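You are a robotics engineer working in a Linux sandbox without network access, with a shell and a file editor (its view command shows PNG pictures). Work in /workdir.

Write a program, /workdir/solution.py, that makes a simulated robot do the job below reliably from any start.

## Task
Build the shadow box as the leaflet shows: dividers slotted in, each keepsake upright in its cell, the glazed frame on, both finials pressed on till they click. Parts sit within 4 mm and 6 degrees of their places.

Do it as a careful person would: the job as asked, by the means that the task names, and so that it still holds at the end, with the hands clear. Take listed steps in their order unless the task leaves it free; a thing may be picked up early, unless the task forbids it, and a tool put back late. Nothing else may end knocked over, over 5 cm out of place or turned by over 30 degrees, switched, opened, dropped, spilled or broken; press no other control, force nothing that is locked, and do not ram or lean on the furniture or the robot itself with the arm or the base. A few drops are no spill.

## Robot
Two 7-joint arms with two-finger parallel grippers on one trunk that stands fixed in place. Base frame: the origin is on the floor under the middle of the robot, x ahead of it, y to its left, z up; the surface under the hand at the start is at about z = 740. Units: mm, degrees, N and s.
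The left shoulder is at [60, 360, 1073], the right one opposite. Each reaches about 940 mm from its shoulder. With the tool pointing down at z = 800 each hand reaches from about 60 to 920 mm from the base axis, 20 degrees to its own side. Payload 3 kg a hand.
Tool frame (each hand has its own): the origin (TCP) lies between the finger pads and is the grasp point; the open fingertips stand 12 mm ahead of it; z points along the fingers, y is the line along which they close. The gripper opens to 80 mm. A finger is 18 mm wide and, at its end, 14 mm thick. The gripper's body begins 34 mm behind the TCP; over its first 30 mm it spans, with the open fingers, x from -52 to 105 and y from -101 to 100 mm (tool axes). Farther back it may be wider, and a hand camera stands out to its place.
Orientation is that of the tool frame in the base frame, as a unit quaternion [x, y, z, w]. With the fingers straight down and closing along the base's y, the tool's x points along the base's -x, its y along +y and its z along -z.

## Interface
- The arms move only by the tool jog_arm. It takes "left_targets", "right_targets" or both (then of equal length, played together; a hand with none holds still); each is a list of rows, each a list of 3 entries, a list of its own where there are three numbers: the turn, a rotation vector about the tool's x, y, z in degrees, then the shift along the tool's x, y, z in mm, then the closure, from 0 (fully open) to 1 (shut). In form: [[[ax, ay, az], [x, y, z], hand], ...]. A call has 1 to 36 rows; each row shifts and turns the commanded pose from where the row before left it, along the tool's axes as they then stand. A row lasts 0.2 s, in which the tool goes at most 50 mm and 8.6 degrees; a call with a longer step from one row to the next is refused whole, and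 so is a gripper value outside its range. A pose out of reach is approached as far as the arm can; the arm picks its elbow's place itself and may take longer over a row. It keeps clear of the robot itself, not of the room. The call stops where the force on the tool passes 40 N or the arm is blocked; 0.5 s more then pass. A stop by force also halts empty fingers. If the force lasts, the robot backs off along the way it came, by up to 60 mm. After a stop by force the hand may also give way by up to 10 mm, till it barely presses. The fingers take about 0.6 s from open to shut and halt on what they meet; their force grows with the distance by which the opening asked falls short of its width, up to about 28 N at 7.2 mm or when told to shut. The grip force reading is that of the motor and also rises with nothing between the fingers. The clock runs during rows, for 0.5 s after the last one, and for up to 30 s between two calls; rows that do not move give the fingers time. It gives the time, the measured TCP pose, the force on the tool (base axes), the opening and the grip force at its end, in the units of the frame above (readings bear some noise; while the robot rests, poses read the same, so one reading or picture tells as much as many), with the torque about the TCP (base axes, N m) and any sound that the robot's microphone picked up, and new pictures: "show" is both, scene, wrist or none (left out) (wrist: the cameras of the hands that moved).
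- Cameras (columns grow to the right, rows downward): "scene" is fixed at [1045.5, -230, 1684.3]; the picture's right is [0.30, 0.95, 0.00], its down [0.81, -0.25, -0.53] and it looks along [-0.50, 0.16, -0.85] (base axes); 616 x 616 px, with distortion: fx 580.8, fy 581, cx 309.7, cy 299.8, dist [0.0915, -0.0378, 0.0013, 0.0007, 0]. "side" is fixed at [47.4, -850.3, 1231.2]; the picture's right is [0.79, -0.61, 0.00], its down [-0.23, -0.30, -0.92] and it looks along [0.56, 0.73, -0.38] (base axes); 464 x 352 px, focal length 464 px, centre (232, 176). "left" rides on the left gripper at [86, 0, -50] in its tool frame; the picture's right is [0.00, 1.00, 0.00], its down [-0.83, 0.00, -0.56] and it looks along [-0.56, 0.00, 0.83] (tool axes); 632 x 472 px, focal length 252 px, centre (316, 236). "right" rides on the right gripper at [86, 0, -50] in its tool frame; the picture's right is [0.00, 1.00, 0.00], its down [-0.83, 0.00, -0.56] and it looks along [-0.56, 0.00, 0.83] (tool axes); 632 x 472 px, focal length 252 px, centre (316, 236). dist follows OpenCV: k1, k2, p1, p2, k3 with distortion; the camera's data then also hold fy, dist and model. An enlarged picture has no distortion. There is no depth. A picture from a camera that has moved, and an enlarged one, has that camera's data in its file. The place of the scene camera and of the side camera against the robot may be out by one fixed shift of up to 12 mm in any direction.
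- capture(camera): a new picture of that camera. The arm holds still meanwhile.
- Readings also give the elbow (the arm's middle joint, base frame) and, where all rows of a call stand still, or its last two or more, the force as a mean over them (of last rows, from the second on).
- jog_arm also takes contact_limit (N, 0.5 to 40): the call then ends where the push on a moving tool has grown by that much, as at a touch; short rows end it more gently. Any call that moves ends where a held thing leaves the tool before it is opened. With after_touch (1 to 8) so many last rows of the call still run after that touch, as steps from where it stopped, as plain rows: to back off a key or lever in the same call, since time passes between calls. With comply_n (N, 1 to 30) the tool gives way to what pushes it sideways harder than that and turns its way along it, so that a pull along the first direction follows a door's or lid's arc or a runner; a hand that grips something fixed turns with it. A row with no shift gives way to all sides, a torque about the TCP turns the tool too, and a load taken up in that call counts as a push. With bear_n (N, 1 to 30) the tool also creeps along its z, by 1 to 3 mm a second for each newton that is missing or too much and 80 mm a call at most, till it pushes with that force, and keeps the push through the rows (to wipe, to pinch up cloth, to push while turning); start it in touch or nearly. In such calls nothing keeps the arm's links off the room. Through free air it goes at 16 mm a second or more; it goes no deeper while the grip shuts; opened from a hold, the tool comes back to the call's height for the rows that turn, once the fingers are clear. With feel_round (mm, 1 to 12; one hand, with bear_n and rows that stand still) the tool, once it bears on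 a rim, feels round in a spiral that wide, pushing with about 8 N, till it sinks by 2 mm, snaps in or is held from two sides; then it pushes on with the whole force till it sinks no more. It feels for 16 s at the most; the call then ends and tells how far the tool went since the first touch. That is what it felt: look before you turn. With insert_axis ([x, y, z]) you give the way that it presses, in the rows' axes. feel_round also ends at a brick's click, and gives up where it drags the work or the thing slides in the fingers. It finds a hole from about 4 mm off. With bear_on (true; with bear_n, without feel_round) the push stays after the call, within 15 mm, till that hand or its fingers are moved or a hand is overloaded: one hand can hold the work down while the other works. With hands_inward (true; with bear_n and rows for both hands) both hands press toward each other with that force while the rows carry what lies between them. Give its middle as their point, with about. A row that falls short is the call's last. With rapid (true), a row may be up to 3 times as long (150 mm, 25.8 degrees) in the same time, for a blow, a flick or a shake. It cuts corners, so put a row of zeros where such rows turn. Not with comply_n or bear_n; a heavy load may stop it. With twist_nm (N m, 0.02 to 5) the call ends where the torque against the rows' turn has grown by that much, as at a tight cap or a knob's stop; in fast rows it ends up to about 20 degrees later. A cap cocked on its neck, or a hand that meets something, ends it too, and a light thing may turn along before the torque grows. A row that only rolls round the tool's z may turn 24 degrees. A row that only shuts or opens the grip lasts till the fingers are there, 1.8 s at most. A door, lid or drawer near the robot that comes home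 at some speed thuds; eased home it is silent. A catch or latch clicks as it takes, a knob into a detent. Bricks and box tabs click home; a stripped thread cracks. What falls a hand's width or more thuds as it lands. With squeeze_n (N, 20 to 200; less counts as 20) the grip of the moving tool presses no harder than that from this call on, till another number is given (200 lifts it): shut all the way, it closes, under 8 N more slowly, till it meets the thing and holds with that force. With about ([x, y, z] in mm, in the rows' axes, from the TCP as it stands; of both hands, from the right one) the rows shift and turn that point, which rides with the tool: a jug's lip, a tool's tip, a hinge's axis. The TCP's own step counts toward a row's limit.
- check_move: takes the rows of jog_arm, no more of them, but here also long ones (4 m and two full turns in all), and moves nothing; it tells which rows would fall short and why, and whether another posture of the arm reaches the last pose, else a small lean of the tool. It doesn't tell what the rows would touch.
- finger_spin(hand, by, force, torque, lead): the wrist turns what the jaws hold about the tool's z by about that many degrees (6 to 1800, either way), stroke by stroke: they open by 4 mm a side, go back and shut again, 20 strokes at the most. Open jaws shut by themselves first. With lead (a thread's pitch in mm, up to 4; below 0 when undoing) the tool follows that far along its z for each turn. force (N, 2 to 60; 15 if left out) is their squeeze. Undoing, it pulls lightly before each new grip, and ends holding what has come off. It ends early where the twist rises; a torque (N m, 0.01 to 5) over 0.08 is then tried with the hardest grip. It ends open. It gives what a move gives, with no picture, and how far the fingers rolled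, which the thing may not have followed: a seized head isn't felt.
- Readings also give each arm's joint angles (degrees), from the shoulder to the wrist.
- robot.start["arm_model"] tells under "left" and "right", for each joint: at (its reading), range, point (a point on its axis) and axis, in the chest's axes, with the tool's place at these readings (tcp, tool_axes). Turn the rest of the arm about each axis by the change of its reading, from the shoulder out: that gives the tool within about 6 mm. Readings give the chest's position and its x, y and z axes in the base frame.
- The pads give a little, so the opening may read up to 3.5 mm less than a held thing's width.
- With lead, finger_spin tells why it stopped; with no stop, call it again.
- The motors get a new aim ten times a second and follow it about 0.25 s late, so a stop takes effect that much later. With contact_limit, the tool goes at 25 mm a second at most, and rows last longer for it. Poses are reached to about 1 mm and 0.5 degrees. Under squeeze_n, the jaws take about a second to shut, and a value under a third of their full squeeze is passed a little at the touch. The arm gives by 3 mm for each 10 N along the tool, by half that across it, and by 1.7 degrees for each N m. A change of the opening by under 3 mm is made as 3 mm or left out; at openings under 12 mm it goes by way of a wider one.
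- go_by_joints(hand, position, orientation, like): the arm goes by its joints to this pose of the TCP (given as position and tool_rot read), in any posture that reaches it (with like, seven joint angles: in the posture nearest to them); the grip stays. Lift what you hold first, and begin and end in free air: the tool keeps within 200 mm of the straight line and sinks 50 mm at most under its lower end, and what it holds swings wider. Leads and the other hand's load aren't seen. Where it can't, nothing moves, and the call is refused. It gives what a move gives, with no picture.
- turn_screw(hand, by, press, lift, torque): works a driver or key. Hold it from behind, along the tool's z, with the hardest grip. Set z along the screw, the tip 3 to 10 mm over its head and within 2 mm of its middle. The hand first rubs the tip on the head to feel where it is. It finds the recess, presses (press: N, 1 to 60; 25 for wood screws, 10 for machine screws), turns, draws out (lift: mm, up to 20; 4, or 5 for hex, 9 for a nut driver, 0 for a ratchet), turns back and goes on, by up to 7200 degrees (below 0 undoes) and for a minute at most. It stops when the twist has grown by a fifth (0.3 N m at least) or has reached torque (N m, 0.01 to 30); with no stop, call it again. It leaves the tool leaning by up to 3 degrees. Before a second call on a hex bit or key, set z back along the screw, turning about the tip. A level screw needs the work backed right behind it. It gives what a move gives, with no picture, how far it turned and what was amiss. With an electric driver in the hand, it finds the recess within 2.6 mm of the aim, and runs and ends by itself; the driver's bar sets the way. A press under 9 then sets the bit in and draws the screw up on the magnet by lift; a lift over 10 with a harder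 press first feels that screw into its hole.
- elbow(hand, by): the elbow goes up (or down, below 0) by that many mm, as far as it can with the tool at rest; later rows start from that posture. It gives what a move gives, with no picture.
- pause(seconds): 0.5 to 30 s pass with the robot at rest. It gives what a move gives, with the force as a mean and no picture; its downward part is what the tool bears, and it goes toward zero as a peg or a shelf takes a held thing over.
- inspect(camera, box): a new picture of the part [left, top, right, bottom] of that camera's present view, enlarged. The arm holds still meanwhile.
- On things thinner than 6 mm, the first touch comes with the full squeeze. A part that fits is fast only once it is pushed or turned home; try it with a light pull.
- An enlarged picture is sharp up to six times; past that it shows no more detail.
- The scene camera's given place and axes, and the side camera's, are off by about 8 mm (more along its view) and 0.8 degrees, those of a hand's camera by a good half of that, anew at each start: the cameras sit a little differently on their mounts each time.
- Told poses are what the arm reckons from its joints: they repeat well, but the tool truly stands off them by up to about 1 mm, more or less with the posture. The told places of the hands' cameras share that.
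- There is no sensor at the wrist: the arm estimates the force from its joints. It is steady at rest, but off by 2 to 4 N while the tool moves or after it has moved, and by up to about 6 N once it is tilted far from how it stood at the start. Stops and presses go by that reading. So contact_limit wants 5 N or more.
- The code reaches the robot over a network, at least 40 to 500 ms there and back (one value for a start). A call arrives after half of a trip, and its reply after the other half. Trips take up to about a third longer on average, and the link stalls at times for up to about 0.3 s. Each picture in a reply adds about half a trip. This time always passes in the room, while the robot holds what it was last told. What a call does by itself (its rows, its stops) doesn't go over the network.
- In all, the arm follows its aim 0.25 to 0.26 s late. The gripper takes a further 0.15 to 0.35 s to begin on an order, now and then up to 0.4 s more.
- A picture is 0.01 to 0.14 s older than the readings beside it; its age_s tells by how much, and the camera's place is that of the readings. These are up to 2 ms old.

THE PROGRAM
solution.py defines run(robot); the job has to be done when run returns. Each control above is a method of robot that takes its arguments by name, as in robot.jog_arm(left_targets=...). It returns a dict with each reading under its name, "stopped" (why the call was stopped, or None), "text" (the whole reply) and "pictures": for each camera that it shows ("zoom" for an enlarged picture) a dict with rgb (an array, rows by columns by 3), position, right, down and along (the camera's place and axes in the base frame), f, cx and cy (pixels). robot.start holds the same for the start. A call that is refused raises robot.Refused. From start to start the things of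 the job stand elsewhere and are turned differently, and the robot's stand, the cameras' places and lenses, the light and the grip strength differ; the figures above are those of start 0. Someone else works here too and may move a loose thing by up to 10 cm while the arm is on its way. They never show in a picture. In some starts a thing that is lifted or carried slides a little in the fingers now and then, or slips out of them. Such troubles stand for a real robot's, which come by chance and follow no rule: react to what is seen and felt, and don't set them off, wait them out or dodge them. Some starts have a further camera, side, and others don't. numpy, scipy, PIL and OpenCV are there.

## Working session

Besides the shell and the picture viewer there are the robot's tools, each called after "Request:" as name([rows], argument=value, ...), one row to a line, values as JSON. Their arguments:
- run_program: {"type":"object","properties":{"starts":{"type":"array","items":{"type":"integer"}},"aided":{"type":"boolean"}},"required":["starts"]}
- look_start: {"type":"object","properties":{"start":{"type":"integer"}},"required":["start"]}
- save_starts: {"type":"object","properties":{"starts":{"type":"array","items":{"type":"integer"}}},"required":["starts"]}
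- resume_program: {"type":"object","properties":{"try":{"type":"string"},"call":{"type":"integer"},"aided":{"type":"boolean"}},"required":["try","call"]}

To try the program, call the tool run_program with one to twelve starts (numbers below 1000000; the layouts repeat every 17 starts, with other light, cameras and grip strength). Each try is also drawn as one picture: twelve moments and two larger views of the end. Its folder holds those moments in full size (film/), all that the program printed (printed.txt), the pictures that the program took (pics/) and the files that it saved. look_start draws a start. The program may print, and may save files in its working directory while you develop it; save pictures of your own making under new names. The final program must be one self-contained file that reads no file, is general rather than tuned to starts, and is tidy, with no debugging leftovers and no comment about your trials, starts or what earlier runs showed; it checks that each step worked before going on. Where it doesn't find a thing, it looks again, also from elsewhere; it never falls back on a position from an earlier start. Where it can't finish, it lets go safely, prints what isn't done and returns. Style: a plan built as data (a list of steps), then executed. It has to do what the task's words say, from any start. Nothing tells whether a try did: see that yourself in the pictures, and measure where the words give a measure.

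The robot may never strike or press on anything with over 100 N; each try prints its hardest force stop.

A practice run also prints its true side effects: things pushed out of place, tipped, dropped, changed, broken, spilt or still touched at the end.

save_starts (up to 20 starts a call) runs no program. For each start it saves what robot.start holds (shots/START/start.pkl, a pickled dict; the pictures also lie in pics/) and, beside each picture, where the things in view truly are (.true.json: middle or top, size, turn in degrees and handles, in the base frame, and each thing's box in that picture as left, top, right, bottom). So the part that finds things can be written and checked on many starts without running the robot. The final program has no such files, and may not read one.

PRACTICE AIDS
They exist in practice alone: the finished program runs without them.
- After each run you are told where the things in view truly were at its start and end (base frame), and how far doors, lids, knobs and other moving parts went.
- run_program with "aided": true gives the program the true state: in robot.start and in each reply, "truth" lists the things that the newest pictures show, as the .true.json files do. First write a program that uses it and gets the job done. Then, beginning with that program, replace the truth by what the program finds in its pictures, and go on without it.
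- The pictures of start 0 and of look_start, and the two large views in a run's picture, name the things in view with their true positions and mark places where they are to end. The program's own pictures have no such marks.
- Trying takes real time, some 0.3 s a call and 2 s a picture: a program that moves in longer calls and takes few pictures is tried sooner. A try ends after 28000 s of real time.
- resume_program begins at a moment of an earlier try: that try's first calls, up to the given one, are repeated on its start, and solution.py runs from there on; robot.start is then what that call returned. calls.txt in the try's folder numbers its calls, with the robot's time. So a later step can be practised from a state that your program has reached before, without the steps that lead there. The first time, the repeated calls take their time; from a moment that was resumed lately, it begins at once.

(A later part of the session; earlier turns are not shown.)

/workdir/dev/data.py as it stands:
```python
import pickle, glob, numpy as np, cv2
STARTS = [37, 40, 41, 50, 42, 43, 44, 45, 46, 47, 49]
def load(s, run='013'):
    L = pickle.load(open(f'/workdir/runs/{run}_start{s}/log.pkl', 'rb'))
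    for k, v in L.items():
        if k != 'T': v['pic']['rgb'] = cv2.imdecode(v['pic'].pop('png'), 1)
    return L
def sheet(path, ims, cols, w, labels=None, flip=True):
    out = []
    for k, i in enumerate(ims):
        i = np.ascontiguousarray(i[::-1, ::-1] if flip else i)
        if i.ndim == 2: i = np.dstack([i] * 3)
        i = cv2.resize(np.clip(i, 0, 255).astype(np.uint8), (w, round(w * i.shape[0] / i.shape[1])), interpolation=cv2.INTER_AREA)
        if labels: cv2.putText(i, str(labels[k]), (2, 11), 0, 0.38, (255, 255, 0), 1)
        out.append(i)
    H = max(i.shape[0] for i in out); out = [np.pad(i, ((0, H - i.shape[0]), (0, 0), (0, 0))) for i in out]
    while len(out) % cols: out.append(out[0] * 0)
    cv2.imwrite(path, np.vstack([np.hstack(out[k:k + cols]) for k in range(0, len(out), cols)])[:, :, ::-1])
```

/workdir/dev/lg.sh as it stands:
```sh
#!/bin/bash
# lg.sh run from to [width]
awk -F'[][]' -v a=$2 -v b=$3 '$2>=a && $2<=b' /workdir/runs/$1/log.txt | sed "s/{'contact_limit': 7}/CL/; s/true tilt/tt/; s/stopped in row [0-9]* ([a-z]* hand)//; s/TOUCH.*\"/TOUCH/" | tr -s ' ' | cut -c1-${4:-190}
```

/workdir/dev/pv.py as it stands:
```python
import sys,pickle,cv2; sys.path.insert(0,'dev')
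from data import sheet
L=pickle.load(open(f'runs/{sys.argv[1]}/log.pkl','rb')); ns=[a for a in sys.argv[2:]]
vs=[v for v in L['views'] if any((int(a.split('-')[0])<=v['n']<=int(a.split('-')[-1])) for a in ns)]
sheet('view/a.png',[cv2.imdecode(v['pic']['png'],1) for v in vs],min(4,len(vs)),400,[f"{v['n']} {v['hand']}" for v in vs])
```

Request:
run_program(starts=[205,206,207,208,209,210,211,212,213,214,215,216])

```text
start 205: the program ran to its end; ended at 1882 s after 936 calls; force stops 0; side effects: none; picture: runs/062_start205/film.png
truly, at the start (base frame, mm): shadow box case middle [599.0, 0.0, 774.0], turned -90.0 degrees; long teal divider middle [594.0, 270.0, 766.0], turned -90.0 degrees; short yellow divider middle [662.0, 270.0, 766.0], turned -90.0 degrees; long teal divider middle [628.0, 270.0, 766.0], turned -90.0 degrees; short yellow divider middle [696.0, 270.0, 766.0], turned -90.0 degrees; red cotton reel middle [440.0, -70.0, 760.0], turned -90.0 degrees; white watch face middle [478.0, 160.0, 753.0], turned -177.0 degrees; tiny green ink bottle middle [465.0, 394.0, 760.0], turned -85.0 degrees; orange toadstool middle [467.0, 349.0, 761.0], turned -180.0 degrees; pink cast rose middle [450.0, -300.0, 757.0], turned -153.0 degrees; blue thimble middle [389.0, 28.0, 759.0], turned -169.0 degrees; gold cog middle [378.0, -136.0, 752.0], turned -122.0 degrees; purple china knob middle [404.0, -210.0, 759.0], turned -6.0 degrees; small brown nest middle [402.0, 116.0, 760.0], turned 145.0 degrees; glazed gold frame middle [610.0, -275.0, 754.0], turned -90.0 degrees; black finial middle [453.0, 17.0, 756.0], turned -131.0 degrees
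truly, at the end (base frame, mm): shadow box case middle [602.0, 0.0, 774.0], turned -89.0 degrees; long teal divider middle [563.0, -1.0, 767.0], turned -89.0 degrees; short yellow divider middle [593.0, -34.0, 767.0], turned 1.0 degrees; long teal divider middle [621.0, 0.0, 767.0], turned -89.0 degrees; short yellow divider middle [591.0, 32.0, 767.0], turned 1.0 degrees; red cotton reel middle [648.0, 68.0, 766.0], turned -89.0 degrees; white watch face middle [650.0, 2.0, 759.0], turned -177.0 degrees; tiny green ink bottle middle [651.0, -64.0, 766.0], turned -47.0 degrees; orange toadstool middle [592.0, 66.0, 767.0], turned 145.0 degrees; pink cast rose middle [594.0, -2.0, 763.0], turned 172.0 degrees; blue thimble middle [593.0, -66.0, 765.0], turned 157.0 degrees; gold cog middle [533.0, 65.0, 760.0], turned -122.0 degrees; purple china knob middle [534.0, -1.0, 765.0], turned -42.0 degrees; small brown nest middle [536.0, -68.0, 766.0], turned 151.0 degrees; glazed gold frame middle [593.0, 0.0, 788.0], turned -89.0 degrees; black finial middle [595.0, -103.0, 803.0], turned -129.0 degrees
2722s cpu 193s n 936 454:slide; 546:nest has been moved; 673:cog has been moved; 711:cog has been moved

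start 206: the program ran to its end; ended at 1286 s after 796 calls; force stops 0; side effects: none; picture: runs/062_start206/film.png
truly, at the start (base frame, mm): shadow box case middle [599.0, 0.0, 774.0], turned -90.0 degrees; long teal divider middle [594.0, 270.0, 766.0], turned -90.0 degrees; short yellow divider middle [662.0, 270.0, 766.0], turned -90.0 degrees; long teal divider middle [628.0, 270.0, 766.0], turned -90.0 degrees; short yellow divider middle [696.0, 270.0, 766.0], turned -90.0 degrees; red cotton reel middle [404.0, -351.0, 760.0], turned -147.0 degrees; white watch face middle [506.0, 202.0, 753.0], turned 19.0 degrees; tiny green ink bottle middle [416.0, -81.0, 760.0], turned 164.0 degrees; orange toadstool middle [456.0, 298.0, 761.0], turned -46.0 degrees; pink cast rose middle [375.0, 9.0, 753.0], turned 77.0 degrees; blue thimble middle [372.0, 206.0, 751.0], turned -144.0 degrees; gold cog middle [440.0, 70.0, 754.0], turned -90.0 degrees; purple china knob middle [468.0, -182.0, 759.0], turned -120.0 degrees; small brown nest middle [373.0, 139.0, 756.0], turned -34.0 degrees; glazed gold frame middle [610.0, -275.0, 754.0], turned -90.0 degrees; black finial middle [437.0, -275.0, 756.0], turned 143.0 degrees
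truly, at the end (base frame, mm): shadow box case middle [602.0, 5.0, 774.0], turned -90.0 degrees; long teal divider middle [564.0, 5.0, 767.0], turned -90.0 degrees; short yellow divider middle [592.0, -29.0, 767.0], turned 0.0 degrees; long teal divider middle [621.0, 5.0, 767.0], turned -90.0 degrees; short yellow divider middle [593.0, 38.0, 767.0], turned 0.0 degrees; red cotton reel middle [649.0, 72.0, 766.0], turned -145.0 degrees; white watch face middle [650.0, 5.0, 759.0], turned 18.0 degrees; tiny green ink bottle middle [651.0, -60.0, 766.0], turned 166.0 degrees; orange toadstool middle [591.0, 72.0, 767.0], turned -82.0 degrees; pink cast rose middle [593.0, 6.0, 763.0], turned 41.0 degrees; blue thimble middle [592.0, -60.0, 765.0], turned -179.0 degrees; gold cog middle [533.0, 70.0, 760.0], turned -90.0 degrees; purple china knob middle [534.0, 6.0, 765.0], turned -155.0 degrees; small brown nest middle [535.0, -62.0, 766.0], turned -32.0 degrees; glazed gold frame middle [592.0, 6.0, 788.0], turned -89.0 degrees; black finial middle [591.0, 108.0, 803.0], turned 138.0 degrees
2310s cpu 180s n 796

start 207: the program ran to its end; ended at 1405 s after 820 calls; force stops 0; side effects: none; picture: runs/062_start207/film.png
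truly, at the start (base frame, mm): shadow box case middle [639.0, -80.0, 774.0], turned 179.0 degrees; long teal divider middle [644.0, 220.0, 766.0], turned -90.0 degrees; short yellow divider middle [712.0, 220.0, 766.0], turned -90.0 degrees; long teal divider middle [678.0, 220.0, 766.0], turned -90.0 degrees; short yellow divider middle [746.0, 220.0, 766.0], turned -90.0 degrees; red cotton reel middle [438.0, -140.0, 760.0], turned -33.0 degrees; white watch face middle [504.0, 171.0, 753.0], turned 36.0 degrees; tiny green ink bottle middle [567.0, 186.0, 760.0], turned 102.0 degrees; orange toadstool middle [493.0, 250.0, 761.0], turned 81.0 degrees; pink cast rose middle [490.0, -190.0, 757.0], turned -90.0 degrees; blue thimble middle [516.0, 348.0, 759.0], turned 118.0 degrees; gold cog middle [508.0, -270.0, 754.0], turned 134.0 degrees; purple china knob middle [477.0, 9.0, 759.0], turned -134.0 degrees; small brown nest middle [442.0, 187.0, 760.0], turned -21.0 degrees; glazed gold frame middle [674.0, -404.0, 754.0], turned 174.0 degrees; black finial middle [452.0, -73.0, 756.0], turned 163.0 degrees
truly, at the end (base frame, mm): shadow box case middle [638.0, -82.0, 774.0], turned 179.0 degrees; long teal divider middle [638.0, -102.0, 767.0], turned -1.0 degrees; short yellow divider middle [605.0, -72.0, 767.0], turned -91.0 degrees; long teal divider middle [639.0, -44.0, 767.0], turned -1.0 degrees; short yellow divider middle [672.0, -73.0, 767.0], turned -91.0 degrees; red cotton reel middle [703.0, -133.0, 766.0], turned 19.0 degrees; white watch face middle [637.0, -130.0, 759.0], turned -20.0 degrees; tiny green ink bottle middle [570.0, -130.0, 766.0], turned 101.0 degrees; orange toadstool middle [704.0, -74.0, 767.0], turned 25.0 degrees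; pink cast rose middle [639.0, -73.0, 763.0], turned -37.0 degrees; blue thimble middle [571.0, -71.0, 765.0], turned 63.0 degrees; gold cog middle [706.0, -17.0, 760.0], turned -174.0 degrees; purple china knob middle [640.0, -15.0, 765.0], turned 171.0 degrees; small brown nest middle [575.0, -13.0, 766.0], turned -22.0 degrees; glazed gold frame middle [638.0, -73.0, 788.0], turned 178.0 degrees; black finial middle [535.0, -69.0, 803.0], turned 157.0 degrees
2395s cpu 182s n 820 293:watch face has been moved

start 208: the simulator could not run this start; take another

start 209: the simulator could not run this start; take another

start 210: the program ran to its end; ended at 1740 s after 867 calls; force stops 2, the hardest at 115 N; side effects: shadow lid is still touched; picture: runs/062_start210/film.png
truly, at the start (base frame, mm): shadow box case middle [500.0, -50.0, 774.0], turned -90.0 degrees; long teal divider middle [494.0, 220.0, 766.0], turned -90.0 degrees; short yellow divider middle [562.0, 220.0, 766.0], turned -90.0 degrees; long teal divider middle [528.0, 220.0, 766.0], turned -90.0 degrees; short yellow divider middle [596.0, 220.0, 766.0], turned -90.0 degrees; red cotton reel middle [315.0, -377.0, 760.0], turned 155.0 degrees; white watch face middle [455.0, 380.0, 750.0], turned -46.0 degrees; tiny green ink bottle middle [254.0, 222.0, 752.0], turned -26.0 degrees; orange toadstool middle [348.0, 338.0, 761.0], turned 159.0 degrees; pink cast rose middle [277.0, -116.0, 753.0], turned 162.0 degrees; blue thimble middle [577.0, 89.0, 759.0], turned 42.0 degrees; gold cog middle [318.0, -38.0, 754.0], turned 88.0 degrees; purple china knob middle [310.0, 124.0, 759.0], turned -148.0 degrees; small brown nest middle [367.0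, 222.0, 760.0], turned -79.0 degrees; glazed gold frame middle [510.0, -325.0, 754.0], turned -90.0 degrees; black finial middle [368.0, -141.0, 756.0], turned -93.0 degrees
truly, at the end (base frame, mm): shadow box case middle [513.0, -329.0, 774.0], turned -86.0 degrees; long teal divider middle [533.0, -328.0, 767.0], turned -86.0 degrees; short yellow divider middle [505.0, -363.0, 767.0], turned 4.0 degrees; long teal divider middle [475.0, -332.0, 767.0], turned -86.0 degrees; short yellow divider middle [502.0, -296.0, 767.0], turned 4.0 degrees; red cotton reel middle [557.0, -259.0, 766.0], turned 159.0 degrees; white watch face middle [563.0, -326.0, 759.0], turned 47.0 degrees; tiny green ink bottle middle [566.0, -391.0, 766.0], turned 20.0 degrees; orange toadstool middle [499.0, -264.0, 767.0], turned 128.0 degrees; pink cast rose middle [504.0, -329.0, 763.0], turned 132.0 degrees; blue thimble middle [508.0, -394.0, 765.0], turned 55.0 degrees; gold cog middle [442.0, -267.0, 760.0], turned 91.0 degrees; purple china knob middle [445.0, -335.0, 765.0], turned 180.0 degrees; small brown nest middle [451.0, -399.0, 766.0], turned -75.0 degrees; glazed gold frame middle [510.0, -323.0, 809.0], turned -89.0 degrees; black finial middle [368.0, -141.0, 756.0], turned -93.0 degrees
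Stopped: stopped in row 3 (right hand): the force on the tool passed its limit at 115 N (t lay on the glazed frame at (0,
The hands are not parked: stopped in row 2 (right hand): the force on the tool passed its limit at 69 N (the readings are from after the stop); the commanded pose is now the measured one.
2799s cpu 227s n 867 237:aside ink bottle; 417:cotton reel has been moved; 515:thimble would not go down; 859:glazed frame would not go down; 863:stopped in row 3 (right hand): force on ; 867:stopped in row 2 (right hand): force on

start 211: the program ran to its end; ended at 1371 s after 853 calls; force stops 0; side effects: none; picture: runs/062_start211/film.png
truly, at the start (base frame, mm): shadow box case middle [600.0, 0.0, 774.0], turned -90.0 degrees; long teal divider middle [594.0, 270.0, 766.0], turned -90.0 degrees; short yellow divider middle [662.0, 270.0, 766.0], turned -90.0 degrees; long teal divider middle [628.0, 270.0, 766.0], turned -90.0 degrees; short yellow divider middle [696.0, 270.0, 766.0], turned -90.0 degrees; red cotton reel middle [370.0, 57.0, 756.0], turned -87.0 degrees; white watch face middle [380.0, 293.0, 752.0], turned 73.0 degrees; tiny green ink bottle middle [418.0, 224.0, 760.0], turned -128.0 degrees; orange toadstool middle [433.0, 172.0, 761.0], turned 165.0 degrees; pink cast rose middle [386.0, -335.0, 757.0], turned 98.0 degrees; blue thimble middle [581.0, 446.0, 749.0], turned -1.0 degrees; gold cog middle [646.0, -167.0, 754.0], turned 123.0 degrees; purple china knob middle [510.0, -146.0, 759.0], turned -110.0 degrees; small brown nest middle [523.0, 155.0, 760.0], turned -88.0 degrees; glazed gold frame middle [649.0, -356.0, 754.0], turned -158.0 degrees; black finial middle [427.0, -181.0, 756.0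], turned -141.0 degrees
truly, at the end (base frame, mm): shadow box case middle [601.0, -3.0, 774.0], turned -90.0 degrees; long teal divider middle [621.0, -3.0, 767.0], turned -90.0 degrees; short yellow divider middle [591.0, -37.0, 767.0], turned 0.0 degrees; long teal divider middle [563.0, -3.0, 767.0], turned -90.0 degrees; short yellow divider middle [593.0, 29.0, 767.0], turned 0.0 degrees; red cotton reel middle [650.0, 62.0, 766.0], turned -87.0 degrees; white watch face middle [649.0, -3.0, 759.0], turned 108.0 degrees; tiny green ink bottle middle [649.0, -69.0, 766.0], turned -130.0 degrees; orange toadstool middle [592.0, 62.0, 767.0], turned -160.0 degrees; pink cast rose middle [593.0, -3.0, 763.0], turned 137.0 degrees; blue thimble middle [591.0, -70.0, 765.0], turned 143.0 degrees; gold cog middle [534.0, 62.0, 760.0], turned 122.0 degrees; purple china knob middle [534.0, -4.0, 765.0], turned -141.0 degrees; small brown nest middle [533.0, -69.0, 766.0], turned -89.0 degrees; glazed gold frame middle [592.0, -4.0, 788.0], turned -90.0 degrees; black finial middle [592.0, 100.0, 803.0], turned -142.0 degrees
2374s cpu 208s n 853 386:aside thimble; 617:stopped in row 3 (right hand): held thin

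start 212: the program ran to its end; ended at 2545 s after 1296 calls; force stops 1, the hardest at 40 N; side effects: none; picture: runs/062_start212/film.png
truly, at the start (base frame, mm): shadow box case middle [650.0, -50.0, 774.0], turned -90.0 degrees; long teal divider middle [644.0, 220.0, 766.0], turned -90.0 degrees; short yellow divider middle [712.0, 220.0, 766.0], turned -90.0 degrees; long teal divider middle [678.0, 220.0, 766.0], turned -90.0 degrees; short yellow divider middle [746.0, 220.0, 766.0], turned -90.0 degrees; red cotton reel middle [426.0, 29.0, 758.0], turned -137.0 degrees; white watch face middle [541.0, 235.0, 753.0], turned 14.0 degrees; tiny green ink bottle middle [466.0, 187.0, 760.0], turned -132.0 degrees; orange toadstool middle [497.0, 108.0, 761.0], turned -108.0 degrees; pink cast rose middle [436.0, -288.0, 757.0], turned -119.0 degrees; blue thimble middle [457.0, 273.0, 759.0], turned -120.0 degrees; gold cog middle [419.0, -114.0, 750.0], turned 152.0 degrees; purple china knob middle [447.0, -52.0, 759.0], turned -89.0 degrees; small brown nest middle [493.0, 326.0, 760.0], turned 117.0 degrees; glazed gold frame middle [638.0, -349.0, 754.0], turned -4.0 degrees; black finial middle [425.0, -336.0, 748.0], turned 60.0 degrees
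truly, at the end (base frame, mm): shadow box case middle [650.0, -50.0, 774.0], turned -89.0 degrees; long teal divider middle [612.0, -51.0, 767.0], turned -89.0 degrees; short yellow divider middle [641.0, -84.0, 767.0], turned 1.0 degrees; long teal divider middle [670.0, -50.0, 767.0], turned -89.0 degrees; short yellow divider middle [641.0, -18.0, 767.0], turned 1.0 degrees; red cotton reel middle [698.0, 17.0, 766.0], turned -121.0 degrees; white watch face middle [699.0, -49.0, 759.0], turned 15.0 degrees; tiny green ink bottle middle [701.0, -115.0, 766.0], turned -131.0 degrees; orange toadstool middle [639.0, 15.0, 767.0], turned -142.0 degrees; pink cast rose middle [641.0, -49.0, 763.0], turned -154.0 degrees; blue thimble middle [642.0, -118.0, 765.0], turned -155.0 degrees; gold cog middle [582.0, 14.0, 760.0], turned 156.0 degrees; purple china knob middle [583.0, -51.0, 765.0], turned -124.0 degrees; small brown nest middle [583.0, -118.0, 766.0], turned 118.0 degrees; glazed gold frame middle [641.0, -51.0, 788.0], turned 92.0 degrees; black finial middle [643.0, -153.0, 803.0], turned 63.0 degrees
Stopped: the finial has been moved. Not done: press on the finial at (-103, 
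3802s cpu 743s n 1296 796:fingers met something on their way to fi; 835:fingers met something on their way to fi; 872:fingers met something on their way to fi; 1022:aside finial; 1050:aside finial; 1057:finial has been moved; 1076:aside finial; 1079:finial has been moved; 1097:aside finial; 1101:finial has been moved; 1118:aside finial; 1124:finial h

start 213: the program ran to its end; ended at 1599 s after 861 calls; force stops 0; side effects: none; picture: runs/062_start213/film.png
truly, at the start (base frame, mm): shadow box case middle [650.0, 0.0, 774.0], turned -90.0 degrees; long teal divider middle [644.0, 270.0, 766.0], turned -90.0 degrees; short yellow divider middle [712.0, 270.0, 766.0], turned -90.0 degrees; long teal divider middle [678.0, 270.0, 766.0], turned -90.0 degrees; short yellow divider middle [746.0, 270.0, 766.0], turned -90.0 degrees; red cotton reel middle [490.0, -70.0, 760.0], turned -90.0 degrees; white watch face middle [501.0, 303.0, 753.0], turned 93.0 degrees; tiny green ink bottle middle [540.0, 395.0, 760.0], turned 80.0 degrees; orange toadstool middle [659.0, 403.0, 761.0], turned 79.0 degrees; pink cast rose middle [420.0, -25.0, 749.0], turned 149.0 degrees; blue thimble middle [422.0, 164.0, 751.0], turned -88.0 degrees; gold cog middle [444.0, 62.0, 754.0], turned 139.0 degrees; purple china knob middle [463.0, -167.0, 759.0], turned 104.0 degrees; small brown nest middle [481.0, 200.0, 760.0], turned 103.0 degrees; glazed gold frame middle [660.0, -275.0, 754.0], turned -90.0 degrees; black finial middle [613.0, -130.0, 756.0], turned 179.0 degrees
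truly, at the end (base frame, mm): shadow box case middle [648.0, 3.0, 774.0], turned -87.0 degrees; long teal divider middle [668.0, 4.0, 767.0], turned -87.0 degrees; short yellow divider middle [641.0, -31.0, 767.0], turned 3.0 degrees; long teal divider middle [610.0, 1.0, 767.0], turned -87.0 degrees; short yellow divider middle [638.0, 36.0, 767.0], turned 3.0 degrees; red cotton reel middle [693.0, 72.0, 766.0], turned -87.0 degrees; white watch face middle [697.0, 6.0, 759.0], turned 96.0 degrees; tiny green ink bottle middle [702.0, -60.0, 766.0], turned 83.0 degrees; orange toadstool middle [636.0, 69.0, 767.0], turned 46.0 degrees; pink cast rose middle [641.0, 1.0, 763.0], turned 115.0 degrees; blue thimble middle [643.0, -63.0, 765.0], turned -121.0 degrees; gold cog middle [577.0, 65.0, 760.0], turned 143.0 degrees; purple china knob middle [580.0, 0.0, 765.0], turned 71.0 degrees; small brown nest middle [585.0, -67.0, 766.0], turned 107.0 degrees; glazed gold frame middle [638.0, 3.0, 788.0], turned -87.0 degrees; black finial middle [644.0, -100.0, 803.0], turned 118.0 degrees
2753s cpu 168s n 861 22:right camera did not make out case

start 214: the program ran to its end; ended at 1509 s after 872 calls; force stops 0; side effects: none; picture: runs/062_start214/film.png
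truly, at the start (base frame, mm): shadow box case middle [549.0, 0.0, 774.0], turned -90.0 degrees; long teal divider middle [544.0, 270.0, 766.0], turned -90.0 degrees; short yellow divider middle [612.0, 270.0, 766.0], turned -90.0 degrees; long teal divider middle [578.0, 270.0, 766.0], turned -90.0 degrees; short yellow divider middle [646.0, 270.0, 766.0], turned -90.0 degrees; red cotton reel middle [324.0, -238.0, 757.0], turned 108.0 degrees; white watch face middle [426.0, 231.0, 753.0], turned -76.0 degrees; tiny green ink bottle middle [398.0, 411.0, 760.0], turned -159.0 degrees; orange toadstool middle [405.0, 299.0, 761.0], turned 177.0 degrees; pink cast rose middle [414.0, -343.0, 757.0], turned -35.0 degrees; blue thimble middle [453.0, 360.0, 759.0], turned 41.0 degrees; gold cog middle [325.0, 46.0, 751.0], turned -32.0 degrees; purple china knob middle [408.0, 159.0, 759.0], turned -41.0 degrees; small brown nest middle [343.0, 301.0, 760.0], turned -34.0 degrees; glazed gold frame middle [560.0, -275.0, 754.0], turned -90.0 degrees; black finial middle [349.0, -327.0, 756.0], turned 26.0 degrees
truly, at the end (base frame, mm): shadow box case middle [548.0, 2.0, 774.0], turned -90.0 degrees; long teal divider middle [567.0, 2.0, 767.0], turned -90.0 degrees; short yellow divider middle [538.0, -31.0, 767.0], turned 0.0 degrees; long teal divider middle [509.0, 1.0, 767.0], turned -90.0 degrees; short yellow divider middle [538.0, 34.0, 767.0], turned 0.0 degrees; red cotton reel middle [596.0, 69.0, 766.0], turned 107.0 degrees; white watch face middle [597.0, 3.0, 759.0], turned -76.0 degrees; tiny green ink bottle middle [596.0, -63.0, 766.0], turned -160.0 degrees; orange toadstool middle [537.0, 67.0, 767.0], turned 141.0 degrees; pink cast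 rose middle [538.0, 3.0, 763.0], turned -72.0 degrees; blue thimble middle [538.0, -64.0, 765.0], turned 4.0 degrees; gold cog middle [480.0, 68.0, 760.0], turned -28.0 degrees; purple china knob middle [480.0, 1.0, 765.0], turned -76.0 degrees; small brown nest middle [480.0, -65.0, 766.0], turned -34.0 degrees; glazed gold frame middle [537.0, 3.0, 788.0], turned -90.0 degrees; black finial middle [537.0, 105.0, 803.0], turned 17.0 degrees
2535s cpu 175s n 872 778:finial would not go down

start 215: the program ran to its end; ended at 1494 s after 812 calls; force stops 0; side effects: none; picture: runs/062_start215/film.png
truly, at the start (base frame, mm): shadow box case middle [550.0, -50.0, 774.0], turned -90.0 degrees; long teal divider middle [544.0, 220.0, 766.0], turned -90.0 degrees; short yellow divider middle [612.0, 220.0, 766.0], turned -90.0 degrees; long teal divider middle [578.0, 220.0, 766.0], turned -90.0 degrees; short yellow divider middle [646.0, 220.0, 766.0], turned -90.0 degrees; red cotton reel middle [325.0, -267.0, 757.0], turned 97.0 degrees; white watch face middle [361.0, 153.0, 753.0], turned -153.0 degrees; tiny green ink bottle middle [391.0, -1.0, 760.0], turned -13.0 degrees; orange toadstool middle [521.0, 353.0, 761.0], turned -159.0 degrees; pink cast rose middle [343.0, -53.0, 757.0], turned -156.0 degrees; blue thimble middle [387.0, 284.0, 759.0], turned -58.0 degrees; gold cog middle [447.0, 169.0, 754.0], turned 52.0 degrees; purple china knob middle [337.0, 47.0, 759.0], turned 90.0 degrees; small brown nest middle [437.0, 336.0, 760.0], turned 109.0 degrees; glazed gold frame middle [560.0, -325.0, 754.0], turned -90.0 degrees; black finial middle [372.0, -147.0, 756.0], turned 91.0 degrees
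truly, at the end (base frame, mm): shadow box case middle [552.0, -43.0, 774.0], turned -91.0 degrees; long teal divider middle [514.0, -42.0, 767.0], turned -91.0 degrees; short yellow divider middle [542.0, -76.0, 767.0], turned -1.0 degrees; long teal divider middle [571.0, -43.0, 767.0], turned -91.0 degrees; short yellow divider middle [543.0, -9.0, 767.0], turned -1.0 degrees; red cotton reel middle [600.0, 23.0, 766.0], turned 81.0 degrees; white watch face middle [600.0, -43.0, 759.0], turned -154.0 degrees; tiny green ink bottle middle [598.0, -109.0, 766.0], turned -13.0 degrees; orange toadstool middle [544.0, 24.0, 767.0], turned 162.0 degrees; pink cast rose middle [542.0, -42.0, 763.0], turned -121.0 degrees; blue thimble middle [541.0, -108.0, 765.0], turned -95.0 degrees; gold cog middle [485.0, 26.0, 760.0], turned 51.0 degrees; purple china knob middle [484.0, -41.0, 765.0], turned 125.0 degrees; small brown nest middle [484.0, -107.0, 766.0], turned 108.0 degrees; glazed gold frame middle [542.0, -42.0, 788.0], turned -91.0 degrees; black finial middle [541.0, -146.0, 803.0], turned 101.0 degrees
2460s cpu 178s n 812

start 216: the program ran to its end; ended at 1340 s after 796 calls; force stops 0; side effects: none; picture: runs/062_start216/film.png
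truly, at the start (base frame, mm): shadow box case middle [500.0, 0.0, 774.0], turned -90.0 degrees; long teal divider middle [494.0, 270.0, 766.0], turned -90.0 degrees; short yellow divider middle [562.0, 270.0, 766.0], turned -90.0 degrees; long teal divider middle [528.0, 270.0, 766.0], turned -90.0 degrees; short yellow divider middle [596.0, 270.0, 766.0], turned -90.0 degrees; red cotton reel middle [287.0, 45.0, 760.0], turned -84.0 degrees; white watch face middle [310.0, 122.0, 753.0], turned -96.0 degrees; tiny green ink bottle middle [507.0, 431.0, 756.0], turned 13.0 degrees; orange toadstool middle [373.0, 396.0, 761.0], turned 35.0 degrees; pink cast rose middle [308.0, -95.0, 757.0], turned -170.0 degrees; blue thimble middle [318.0, 263.0, 759.0], turned 176.0 degrees; gold cog middle [357.0, 314.0, 754.0], turned -165.0 degrees; purple china knob middle [411.0, 183.0, 759.0], turned -5.0 degrees; small brown nest middle [569.0, 403.0, 760.0], turned 20.0 degrees; glazed gold frame middle [510.0, -275.0, 754.0], turned -90.0 degrees; black finial middle [355.0, 0.0, 756.0], turned 108.0 degrees
truly, at the end (base frame, mm): shadow box case middle [497.0, 1.0, 774.0], turned -88.0 degrees; long teal divider middle [459.0, -1.0, 767.0], turned -88.0 degrees; short yellow divider middle [489.0, -33.0, 767.0], turned 2.0 degrees; long teal divider middle [517.0, 1.0, 767.0], turned -88.0 degrees; short yellow divider middle [487.0, 34.0, 767.0], turned 2.0 degrees; red cotton reel middle [543.0, 67.0, 766.0], turned -82.0 degrees; white watch face middle [545.0, 2.0, 759.0], turned -94.0 degrees; tiny green ink bottle middle [548.0, -65.0, 766.0], turned 107.0 degrees; orange toadstool middle [485.0, 66.0, 767.0], turned 1.0 degrees; pink cast rose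 middle [487.0, 1.0, 763.0], turned 155.0 degrees; blue thimble middle [489.0, -66.0, 765.0], turned -165.0 degrees; gold cog middle [428.0, 65.0, 760.0], turned -156.0 degrees; purple china knob middle [429.0, -1.0, 765.0], turned -40.0 degrees; small brown nest middle [432.0, -67.0, 766.0], turned 21.0 degrees; glazed gold frame middle [487.0, 1.0, 788.0], turned -88.0 degrees; black finial middle [491.0, -103.0, 803.0], turned 110.0 degrees
2285s cpu 173s n 796
```

```bash
cd /workdir && dev/lg.sh 062_start210 825 870 330 | grep -v -E 'elbow|check'
```

```text
[829] edges glazed frame [827, 829] shift [ 1.1 -2.7 -0. ] 0.64 tilt 0.0 q 0.76 
[829] edges glazed frame [827, 829] shift [ 1.1 -2.7 -0. ] 0.64 tilt 0.0 q 0.76 
[829] edges glazed frame [827, 829] shift [ 1.1 -2.8 -0.2] 0.64 tilt 0.2 q 0.77 
[829] edges glazed frame [827, 829] shift [ 0. -0.1 -0.2] 0.01 tilt 0.2 q 0.76 
[829] examined glazed frame [ 509.5 -325.1 748. ] yaw 90.6 tilt 0.0 
[829] misplacement [276.1 34. ]
[837] edges case [835, 837] shift [ 0.4 1.5 -0. ] 0.75 tilt 0.0 q 0.43 
[837] edges case [835, 837] shift [ 0.2 11.5 -0. ] 0.67 tilt 0.0 q 0.43 
[837] transfer right cost 6.2 open 30.6 drop 0 grip [ 0. 91. 16.8] pick [ 418.5 -326.1 764.8] [ 0. -0. 0. 90.6] put [396.6 -51. 798.8] [ 0. -0. 0. 90.7]
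[843] align [ 0.5 -0.2 -0.6] [-0.0, 0.32, 0.0, 0.01] aim [0. 0. 0.]
[844] edges glazed frame [844] shift [0.4 0.4 0. ] 0.02 tilt 0.0 q 0.93 
[845] jog right CL [418.4, -326.3, 764.7] F [-0.2, 0.0, -0.6] w 30.3 []
[847] picked w 15.7 short [-0.3 0. 0. ]
[853] align [-0.1 0.3 -0.2] [-0.24, 0.08, 0.0, 0.13] aim [0. 0. 0.]
[854] jog right CL [397.2, -40.7, 807.6] F [0.7, 0.4, 0.7] w 15.7 [": TOUCH]
[855] jog right {'contact_limit': 12} [396.4, -41.3, 808.0] F [0.8, 2.6, 3.6] w 15.7 []
[856] jog right {'contact_limit': 12} [397.0, -40.8, 806.8] F [-1.5, 0.3, 6.3] w 15.7 []
[857] jog right CL [396.5, -40.6, 806.8] F [-1.3, -0.4, 3.1] w 15.7 [": TOUCH]
[858] jog right {'contact_limit': 12} [396.8, -41.6, 806.8] F [-0.2, -1.1, 3.3] w 15.7 [": TOUCH]
[859] jog right CL [396.4, -41.6, 806.7] F [-1.2, -1.7, 2.1] w 15.7 [": TOUCH]
[859] SETBACK the glazed frame would not go down
[863] jog right {} [420.6, -327.1, 803.6] F [-2.1, 0.1, 4.0] w 16.1 [': the force on the tool passed its limit at 115 N (the readings are from after the stop); the commanded pose is now the measured one']
[863] SETBACK : the force on the tool passed its limit at 115 N (the readings are from after the stop); the commanded pose is now the measured one
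[867] jog right {} [420.1, -325.8, 804.4] F [0.3, -0.6, 2.3] w 16.0 [': the force on the tool passed its limit at 69 N (the readings are from after the stop); the commanded pose is now the measured one']
[867] SETBACK : the force on the tool passed its limit at 69 N (the readings are from after the stop); the commanded pose is now the measured one
```

```bash
cd /workdir && dev/lg.sh 062_start212 760 1130 200 | grep -v -E 'edges|align|elbow|check|misplacement|examined (case|glazed)' | head -120
```

```text
[766] assign finial True [ 428.5 -335.4 740. ] yaw 0.0 tilt 0.0
[779] round finial [771, 773, 775, 779] shift [-1.8 -0.8 -0.2] tilt 3 like [2.3 2.2 2.5 2.3] 
[779] settle 4 [ 426.5 -336.2 740. ] yaw 0.0 tilt 0.0 up ratio 0.98
[779] examined finial [ 426.6 -336.1 739.5] yaw 0.0 tilt 0.0 
[787] transfer right cost 19.6 open 29 drop 0 grip [ 1.3 0. 16.1] pick [ 427.9 -336.1 755.5] [ 0. 8. -0. 0.] put [ 645.4 -154.1 810.6] [-0.2 8. 0. 1.5]
[794] shift_of finial [-0. -0.6]
[795] jog right CL [428.8, -336.8, 761.2] F [0.4, -0.5, -0.4] w 29.1 [": TOUCH]
[796] jog right CL [428.8, -336.4, 761.4] F [0.7, -1.9, -0.4] w 29.1 [": TOUCH]
[796] SETBACK the fingers met something on their way to the finial
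[818] round finial [806, 808, 810, 814, 818] shift [-0.5 -0.2 0.1] tilt 6 like [2.4 2.2 2.3 2.5 2.5] 
[818] settle 5 [ 426.1 -336.2 740. ] yaw 0.0 tilt 0.0 up ratio 0.966
[818] examined finial [ 426.1 -336.2 740. ] yaw 0.0 tilt 0.0 
[826] transfer right cost 5.4 open 29 drop 0 grip [ 0. 0. 15.5] pick [ 426.1 -336.2 755.5] [0. 0. 0. 0.] put [ 644.4 -154.2 810. ] [-0. 0. 0. 1.5]
[833] shift_of finial [ 0.3 -0.9]
[834] jog right CL [426.0, -336.1, 760.0] F [0.0, -1.6, 0.1] w 28.5 [": TOUCH]
[835] jog right CL [425.9, -336.1, 759.7] F [1.2, -1.5, -0.7] w 28.5 [": TOUCH]
[835] SETBACK the fingers met something on their way to the finial
[855] round finial [845, 847, 849, 851, 855] shift [ 0. -0.2 -0. ] tilt 6 like [2.4 2.3 2.4 2.2 1.9] 
[855] settle 5 [ 426.1 -336.1 740. ] yaw 0.0 tilt 0.0 up ratio 0.973
[855] examined finial [ 426.1 -336.1 739.9] yaw 0.0 tilt 0.0 
[863] transfer right cost 5.1 open 29 drop 0 grip [ 0. 0. 15.5] pick [ 426.1 -336.1 755.4] [0. 0. 0. 0.] put [ 644.3 -154. 810. ] [-0. 0. 0. 1.5]
[870] shift_of finial [ 0.2 -0.8]
[871] jog right CL [426.3, -335.6, 760.2] F [0.1, -1.8, 0.5] w 28.5 [": TOUCH]
[872] jog right CL [426.1, -335.5, 760.2] F [0.1, -1.6, -1.2] w 28.5 [": TOUCH]
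[872] SETBACK the fingers met something on their way to the finial
[891] round finial [882, 884, 886, 891] shift [ 0.5 -0.5 -0.1] tilt 6 like [2.2 2.2 2.4 2.3] 
[891] settle 4 [ 426.5 -336.6 740. ] yaw 0.0 tilt 0.0 up ratio 0.992
[891] examined finial [ 426.5 -336.6 740. ] yaw 0.0 tilt 0.0 
[899] transfer right cost 7.9 open 29 drop 0 grip [ 0. 0. 15.5] pick [ 426.5 -336.6 755.5] [0. 0. 0. 0.] put [ 644.3 -154.4 810. ] [-0. 0. 0. 1.5]
[906] shift_of finial [-0.2 -0.4]
[907] jog right CL [425.9, -336.3, 759.9] F [-0.1, -1.8, -0.6] w 29.1 [': the force on the tool passed its limit at 40 N (the readings are from after the stop); the commanded pose is now the measured 
[908] jog right CL [425.8, -336.7, 757.6] F [-0.6, -1.7, -0.9] w 29.1 [": TOUCH]
[910] picked w 13.6 short [-0.6 0. 2.1]
[918] jog right CL [644.3, -153.8, 812.6] F [1.2, -1.6, 0.9] w 13.6 []
[932] round finial [928, 930, 932] shift [-1. 0.1 -0.2] tilt 4 like [2.4 1.9 1.9] 
[932] settle 3 [ 643.9 -153.6 794.9] yaw 0.0 tilt 0.0 up ratio 0.988
[932] examined finial [ 643.9 -153.5 794.9] yaw 0.0 tilt 0.0 
[939] jog right {'contact_limit': 5} [644.8, -154.9, 824.0] F [0.4, -0.2, -0.4] w 0.0 [": TOUCH]
[940] jog right {'bear_n': 20} [645.7, -154.5, 822.3] F [-4.0, -2.7, 18.9] w 0.0 ['heard: snap']
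[941] STEP 15 press on the finial at (-103, 0)
[952] round finial [946, 948, 950, 952] shift [ -1.2 -9.6 -15.7] tilt 51 like [ 0.8 0.3 -0.1 0.4] 
[952] settle 4 [692.3 288.3 741.4] yaw 180.0 tilt 90.0 up ratio 0.977
[957] assign finial True [744.5 54.6 748. ] yaw 0.0 tilt 0.0
[968] round finial [960, 962, 964, 966, 968] shift [-14.7 1.3 -1.8] tilt 48 like [-0.1 0.5 0. 1.1 0. ] 
[968] settle 5 [734.8 56.8 755.5] yaw 180.0 tilt 90.0 up ratio 1.093
[968] assign finial True [716.5 72.6 748. ] yaw 0.0 tilt 0.0
[979] round finial [971, 973, 975, 977, 979] shift [ 26.6 -42.5 1.9] tilt 1 like [ 0. 0. 0. -0. 0.] 
[979] settle 5 [736. 28.1 755.5] yaw 0.0 tilt 90.0 up ratio 0.651
[1010] assign finial True [ 420.5 -227.4 740. ] yaw 0.0 tilt 0.0
[1022] round finial [1016, 1018, 1020, 1022] shift [ 2.1 0.5 -1.6] tilt 53 like [2.2 2.2 2.2 2.3] 
[1022] settle 4 [ 427.3 -223.8 749.5] yaw 30.0 tilt 106.7 up ratio 0.985
[1022] examined finial [ 427.3 -223.8 749.5] yaw 30.0 tilt 106.7 
[1022] ASIDE finial
[1023] transfer right cost 124.1 open 32.02084591554083 drop 0 grip [-7.4 -1.4 5.4] pick [ 420.2 -226.2 755. ] [0. 0. 0. 0.] put [ 516.4 -227.7 763. ] [0. 0. 0. 6.]
[1026] shift_of finial [ 0.5 -0.8]
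[1027] jog right CL [420.0, -225.8, 755.1] F [1.6, -2.4, 0.5] w 32.5 []
[1029] picked w 13.6 short [-0.1 -0.1 0.1]
[1033] jog right CL [515.7, -228.1, 763.0] F [0.5, -1.7, -0.9] w 13.6 []
[1050] round finial [1044, 1046, 1048, 1050] shift [ 5.6 2.3 -0.5] tilt 37 like [2.3 2.5 2.5 2.4] 
[1050] settle 4 [ 526.9 -226.8 757.5] yaw -0.0 tilt 106.6 up ratio 0.913
[1050] examined finial [ 526.9 -226.8 757.5] yaw 7.7 tilt 106.6 
[1050] ASIDE finial
[1051] transfer right cost 72.3 open 29 drop 6 grip [9. 0. 4.4] pick [ 520.2 -227.7 764.8] [ 1.7 -12.4 0. 7.7] put [ 524.2 -234.9 767.9] [ 31.7 43.7 -0. -36. ]
[1057] shift_of finial [-3.7 -1.7]
[1057] SETBACK the finial has been moved
[1076] round finial [1067, 1069, 1071, 1073, 1076] shift [-0.7 -0.2 -0.3] tilt 58 like [1.8 2.4 2.6 2.1 2. ] 
[1076] settle 5 [ 526.9 -227.9 757.5] yaw -0.0 tilt 106.7 up ratio 0.955
[1076] examined finial [ 526.9 -227.9 757.5] yaw 0.3 tilt 106.7 
[1076] ASIDE finial
[1077] transfer right cost 72.0 open 29 drop 6 grip [9. 0. 4.4] pick [ 520.2 -227.9 764.8] [ 0.1 -12.7 0. 0.3] put [ 524.2 -234.9 767.9] [ 31.7 43.7 -0. -36. ]
[1079] shift_of finial [-10.9 -1.6]
[1079] SETBACK the finial has been moved
[1097] round finial [1089, 1091, 1093, 1095, 1097] shift [-0.3 0.6 -1.4] tilt 93 like [2.6 2.7 2.4 2. 2.7] 
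[1097] settle 5 [ 526.8 -228.8 757.5] yaw -0.0 tilt 106.6 up ratio 0.939
[1097] examined finial [ 526.8 -228.8 757.5] yaw -5.2 tilt 106.6 
[1097] ASIDE finial
[1098] transfer right cost 71.6 open 29 drop 2 grip [9. 0. 5.6] pick [ 518.9 -228.1 764.5] [ -1.9 -20.5 0. -5.2] put [ 523.6 -234.5 764.9] [ 27. 37.2 -0. -36. ]
[1101] shift_of finial [-5.5 0.5]
[1101] SETBACK the finial has been moved
[1118] round finial [1111, 1114, 1116, 1118] shift [ 3. 0.6 -0.5] tilt 37 like [2.2 2.5 2.6 2.4] 
[1118] settle 4 [ 526.7 -227.5 757.5] yaw -0.0 tilt 106.6 up ratio 0.916
[1118] examined finial [ 526.7 -227.5 757.5] yaw 4.7 tilt 106.6 
[1118] ASIDE finial
[1119] transfer right cost 72.2 open 29 drop 6 grip [9. 0. 4.4] pick [ 520. -228.1 764.8] [ 1. -12.6 0. 4.7] put [ 524.2 -234.9 767.9] [ 31.7 43.7 -0. -36. ]
[1124] shift_of finial [-4.9 -1.3]
[1124] SETBACK the finial has been moved
```

```bash
cd /workdir && dev/lg.sh 062_start210 0 830 150 | grep -E 'edges case' | awk '{print $1,$4,$5,$6,$7,$8,$9,$10,$11,$12,$13,$14,$15,$16}' | tail -22; python dev/pv.py 062_start210 835 837 && cat src/p3_vision.py
```

```text
[643] [641, 643] shift [-0.4 -0.4 -0. ] -0.06 tilt 0.0 q 0.56 
[643] [641, 643] shift [-0.4 -0.4 -0. ] -0.06 tilt 0.0 q 0.55 
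[655] [655] shift [ 0.1 0.6 -0.2] 0.02 tilt 0.0 q 0.83  
[668] [666, 668] shift [ 0.1 0.4 -0. ] 0.10 tilt 0.0 q 0.82
[668] [666, 668] shift [ 0.1 0.4 -0. ] 0.10 tilt 0.0 q 0.82
[691] [689, 691] shift [ 0.1 -0.2 -0. ] -0.02 tilt 0.0 q 0.73
[691] [689, 691] shift [ 0.1 -0.2 -0. ] -0.02 tilt 0.0 q 0.72
[703] [703] shift [-0.3 0.1 -0.2] 0.02 tilt 0.0 q 0.79   
[716] [714, 716] shift [-0.1 0.2 -0. ] 0.03 tilt 0.0 q 0.80 
[716] [714, 716] shift [-0.1 0.2 -0. ] 0.03 tilt 0.0 q 0.79 
[742] [740, 742] shift [-0.1 -0.3 -0. ] -0.02 tilt 0.0 q 0.67 
[742] [740, 742] shift [-0.1 -0.3 -0. ] -0.02 tilt 0.0 q 0.66 
[753] [753] shift [-0.2 0.4 -0.2] 0.00 tilt 0.0 q 0.78   
[765] [763, 765] shift [-0.1 -0. -0. ] 0.16 tilt 0.0 q 0.82 
[765] [763, 765] shift [-0.1 -0. -0. ] 0.16 tilt 0.0 q 0.82 
[785] [783, 785] shift [ 0.1 -0.3 -0. ] 0.00 tilt 0.0 q 0.70
[785] [783, 785] shift [ 0.1 -0.3 -0. ] 0.00 tilt 0.0 q 0.69
[796] [796] shift [-0.3 0.6 -0.2] -0.04 tilt 0.0 q 0.66   
[808] [806, 808] shift [ 0. 0. -0.] -0.01 tilt 0.0 q 0.66 
[808] [806, 808] shift [ 0. 0. -0.] -0.01 tilt 0.0 q 0.66 
[821] [819, 821] shift [-0.2 0.5 -0. ] -0.00 tilt 0.0 q 0.78 
[821] [819, 821] shift [-0.2 0.5 -0. ] -0.00 tilt 0.0 q 0.78 
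# ---------------------------------------------------------------- pictures


def ramp(values, zero, one):
    return np.clip((values - zero) / (one - zero), 0, 1)


def fill_hull(image, pixels, value):
    hull = cv2.convexHull(np.clip(pixels * 16, -1e6, 1e6).round().astype(np.int32))
    cv2.fillConvexPoly(image, hull, value, shift=4)


class View:
    """A picture of a hand's camera, together with where that hand stood."""

    def __init__(self, picture, arm):
        self.arm, self.tool, self.opening, self.load = arm, arm.measured, arm.opening, arm.load_hulls()
        u, _, v = np.linalg.svd(np.stack([picture[k] for k in ('right', 'down', 'along')], 1))
        self.told = Pose(picture['position'], u @ v)
        self.f = picture['f']
        self.centre = np.array([picture['cx'], picture['cy']]) - 0.5
        self.raw = cv2.GaussianBlur(picture['rgb'].astype(np.float32), (0, 0), 0.7)
        self.size = np.array(self.raw.shape[1::-1])

    @property
    def camera(self):
        return self.told @ self.arm.mount

    @property
    def rgb(self):
        """The picture with the mat's colour made grey; what is overexposed stays white."""
        return np.minimum(self.raw * self.arm.white_balance, 255 * self.arm.white_balance.min())

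    def project(self, points, camera=None):
        seen = (camera or self.camera).inverse(points)
        return seen[..., :2] / np.maximum(seen[..., 2:], 1.0) * self.f + self.centre

    def sample(self, image, pixels):
        """The image's values at these pixels; NaN outside it."""
        rows = pixels.reshape(len(pixels), -1, 2).astype(np.float32)
        values = cv2.remap(image.astype(np.float32), rows, None, cv2.INTER_LINEAR, borderValue=(np.nan,) * 4)
        return values.reshape(pixels.shape[:-1] + image.shape[2:])

    def clear_of(self, hulls=()):
        """1 where neither the gripper nor one of these convex bodies is in the way, else NaN."""
        clear = np.ones(self.raw.shape[:2], np.float32)
        inner = self.opening / 2 - 1
        fingers = [[*corners((-10, 10), (side * inner, side * (inner + 17)), (-6, 13)),
                    *corners((-13, 13), (side * (inner + 8), side * (inner + 52)), (-36,))]
                   for side in (-1, 1)]
        palm = corners((-52, 24), (-101, 101), (-34, -40))
        for hull in [*map(self.tool, fingers), self.tool(palm), *self.load, *hulls]:
            if self.camera.inverse(hull)[:, 2].max() > 1:
                fill_hull(clear, self.project(hull), np.nan)
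        return clear

    def colours(self, distance):
        """Each pixel's chroma (two numbers) and log2 brightness against the 40 mm or so round it."""
        rgb = self.rgb
        top = rgb.max(2)
        shrink = min(1.0, distance / self.f / 4)
        small = cv2.resize(np.minimum(top, 255), None, fx=shrink, fy=shrink, interpolation=cv2.INTER_AREA)
        around = cv2.resize(cv2.medianBlur(small.astype(np.uint8), 21).astype(np.float32), tuple(self.size))
        hue = np.radians(cv2.cvtColor(rgb, cv2.COLOR_RGB2HSV)[..., 0])
        chroma = (top - rgb.min(2)) / (top + 8)
        return np.dstack([chroma * np.cos(hue), chroma * np.sin(hue), np.log2((top + 4) / (around + 4))])


# ---------------------------------------------------------------- straight-edged things


def box_edges(kind, eye):
    """The edges that bound a box and its hollow as seen from `eye`: (start, end, outward)."""
    edges = []
    for shape, sense in ((kind.outside, 1), (kind.inside, -1)):
        if not shape:
            continue
        half, low, high = np.array([*shape[:2], 0]), shape[2], shape[3]
        facing = {(axis, side): eye[axis] * side > half[axis] for axis in (0, 1) for side in SIDES}
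        for (axis, side), faces_eye in facing.items():
            out, along = np.eye(3)[axis] * side, np.eye(3)[1 - axis] * half * 0.87
            middle = out * half + Z * (low if faces_eye == (sense > 0) else high)
            edges.append((middle - along, middle + along, out * sense))
        for x, y in itertools.product(SIDES, SIDES):
            if sense > 0 and high - low > 20 and facing[0, x] != facing[1, y]:
                corner = half * (x, y, 0)
                edges.append((corner + Z * (low + 3), corner + Z * (high - 3), np.array([x, y, 0])))
    return edges


class EdgePoints:
    """Points of a model's edges, each with the pixel where a view shows that edge."""

    def __init__(self, view, kind, pose, reach):
        edges = box_edges(kind, pose.inverse(view.camera.p))
        start, end, outward = (np.array(part)[:, None] for part in zip(*edges))
        points = start + (end - start) * np.linspace(0, 1, 30)[:, None]
        pixels = view.project(pose(points))
        along = view.project(pose(points + (end - start) * 1e-3)) - pixels
        normals = along[..., ::-1] * (-1, 1) / (np.linalg.norm(along, axis=2, keepdims=True) + 1e-9)
        normals *= np.sign(((view.project(pose(points + outward)) - pixels) * normals).sum(2))[..., None]
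        scale = view.f / np.linalg.norm(pose(points) - view.camera.p, axis=2)
        steps = np.linspace(-1, 1, 41) * np.maximum(reach * scale, 2.5)[..., None]
        rays = pixels[:, :, None] + normals[:, :, None] * steps[..., None]
        width = np.maximum(steps[..., 1:2, None] - steps[..., :1, None], 0.75) * normals[:, :, None]
        image = view.rgb * view.clear_of()[..., None]
        before, after = view.sample(image, rays - width), view.sample(image, rays + width)
        change = np.nan_to_num(before - after)
        fall = change @ kind.tint if reach > 2 else np.linalg.norm(change, axis=3) / 1.7
        light = np.nan_to_num(before + after).mean(3) / 2
        contrast = fall / (light + 25)
        votes = uniform_filter1d(np.minimum(contrast, 0.6), 9 if reach > 2 else 3, axis=1)
        best = np.clip(votes.argmax(2), 1, 39)[..., None]
        near = np.abs(np.arange(41) - best) * (steps[..., 1:2] - steps[..., :1]) <= 1.6
        weights = (np.maximum(fall, 0) * light) ** 2 * near + 1e-9
        offsets = (weights * steps).sum(2) / weights.sum(2)
        self.visible = np.isfinite(view.sample(image, pixels)[..., 0])
        found = self.visible & (np.take_along_axis(contrast, best, 2)[..., 0] > 0.025)
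        self.view, self.points, self.normals = view, points[found], normals[found]
        self.pixels = (pixels + normals * offsets[..., None])[found]
        self.scale = scale[found]

    def errors(self, pose, camera=None):
        """By how many mm each point misses its edge."""
        gap = self.view.project(pose(self.points), camera) - self.pixels
        return (gap * self.normals).sum(1) / self.scale


def least_squares(errors, start, leeway, tolerance):
    """Robust Gauss-Newton; `leeway` is how far each number is expected to lie from zero."""
    x, leeway = np.array(start, float), np.array(leeway, float)
    for _ in range(5):
        r = errors(x)
        J = np.stack([(errors(x + step) - r) / 1e-3 for step in np.eye(len(x)) * 1e-3], 1)
        weighted = J.T / (1 + (r / tolerance) ** 2) ** 2 / 8
        x -= np.linalg.solve(weighted @ J + np.diag(leeway ** -2), weighted @ r + x / leeway ** 2)
    return x


def narrowing(reach):
    return [r for r in (36, 22, 14, 9, 5, 3) if r <= reach] + [1.8, 1.2, 1.2]


def agreement(found, errors):
    """The share of the visible edge points that lie where the model has them."""
    return (np.abs(errors) < 0.6).sum() / max(sum(f.visible.sum() for f in found), 30)


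def best_fit(fits):
    return max(fits, key=lambda fit: fit[1])


def fit_edges(kind, pose, views, reach, leeway=(20, 20, 0.01, 0.01, 0.01, 10)):
    """The pose near this one that lays the kind's edges on those in the views, and how well."""
    change = np.zeros(6)
    for span in narrowing(reach):
        found = [EdgePoints(view, kind, pose.nudged(change), span) for view in views]

        def errors(x):
            return np.concatenate([f.errors(pose.nudged(x)) for f in found])

        change = least_squares(errors, change, leeway, span / 2.5)
    return pose.nudged(change), agreement(found, errors(change))


def calibrate(arm, case, views):
    """From views of the empty case: its pose, how well that fits, and the camera's seat on the hand."""
    case, x = case.at_height(MAT_Z), np.zeros(12)
    leeway = [4, 4, 8, 0.5, 0.5, 0.5, 30, 30, 0.5, 0.01, 0.01, 10]
    for span in [36, *narrowing(36)]:
        arm.mount = Pose().nudged(x[:6])
        found = [EdgePoints(view, CASE, case.nudged(x[6:]), span) for view in views]

        def errors(y):
            return np.concatenate([f.errors(case.nudged(y[6:]), f.view.told.nudged(y[:6])) for f in found])

        x = least_squares(errors, x, leeway, span / 2.5)
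    return case.nudged(x[6:]), agreement(found, errors(x)), Pose().nudged(x[:6])
```

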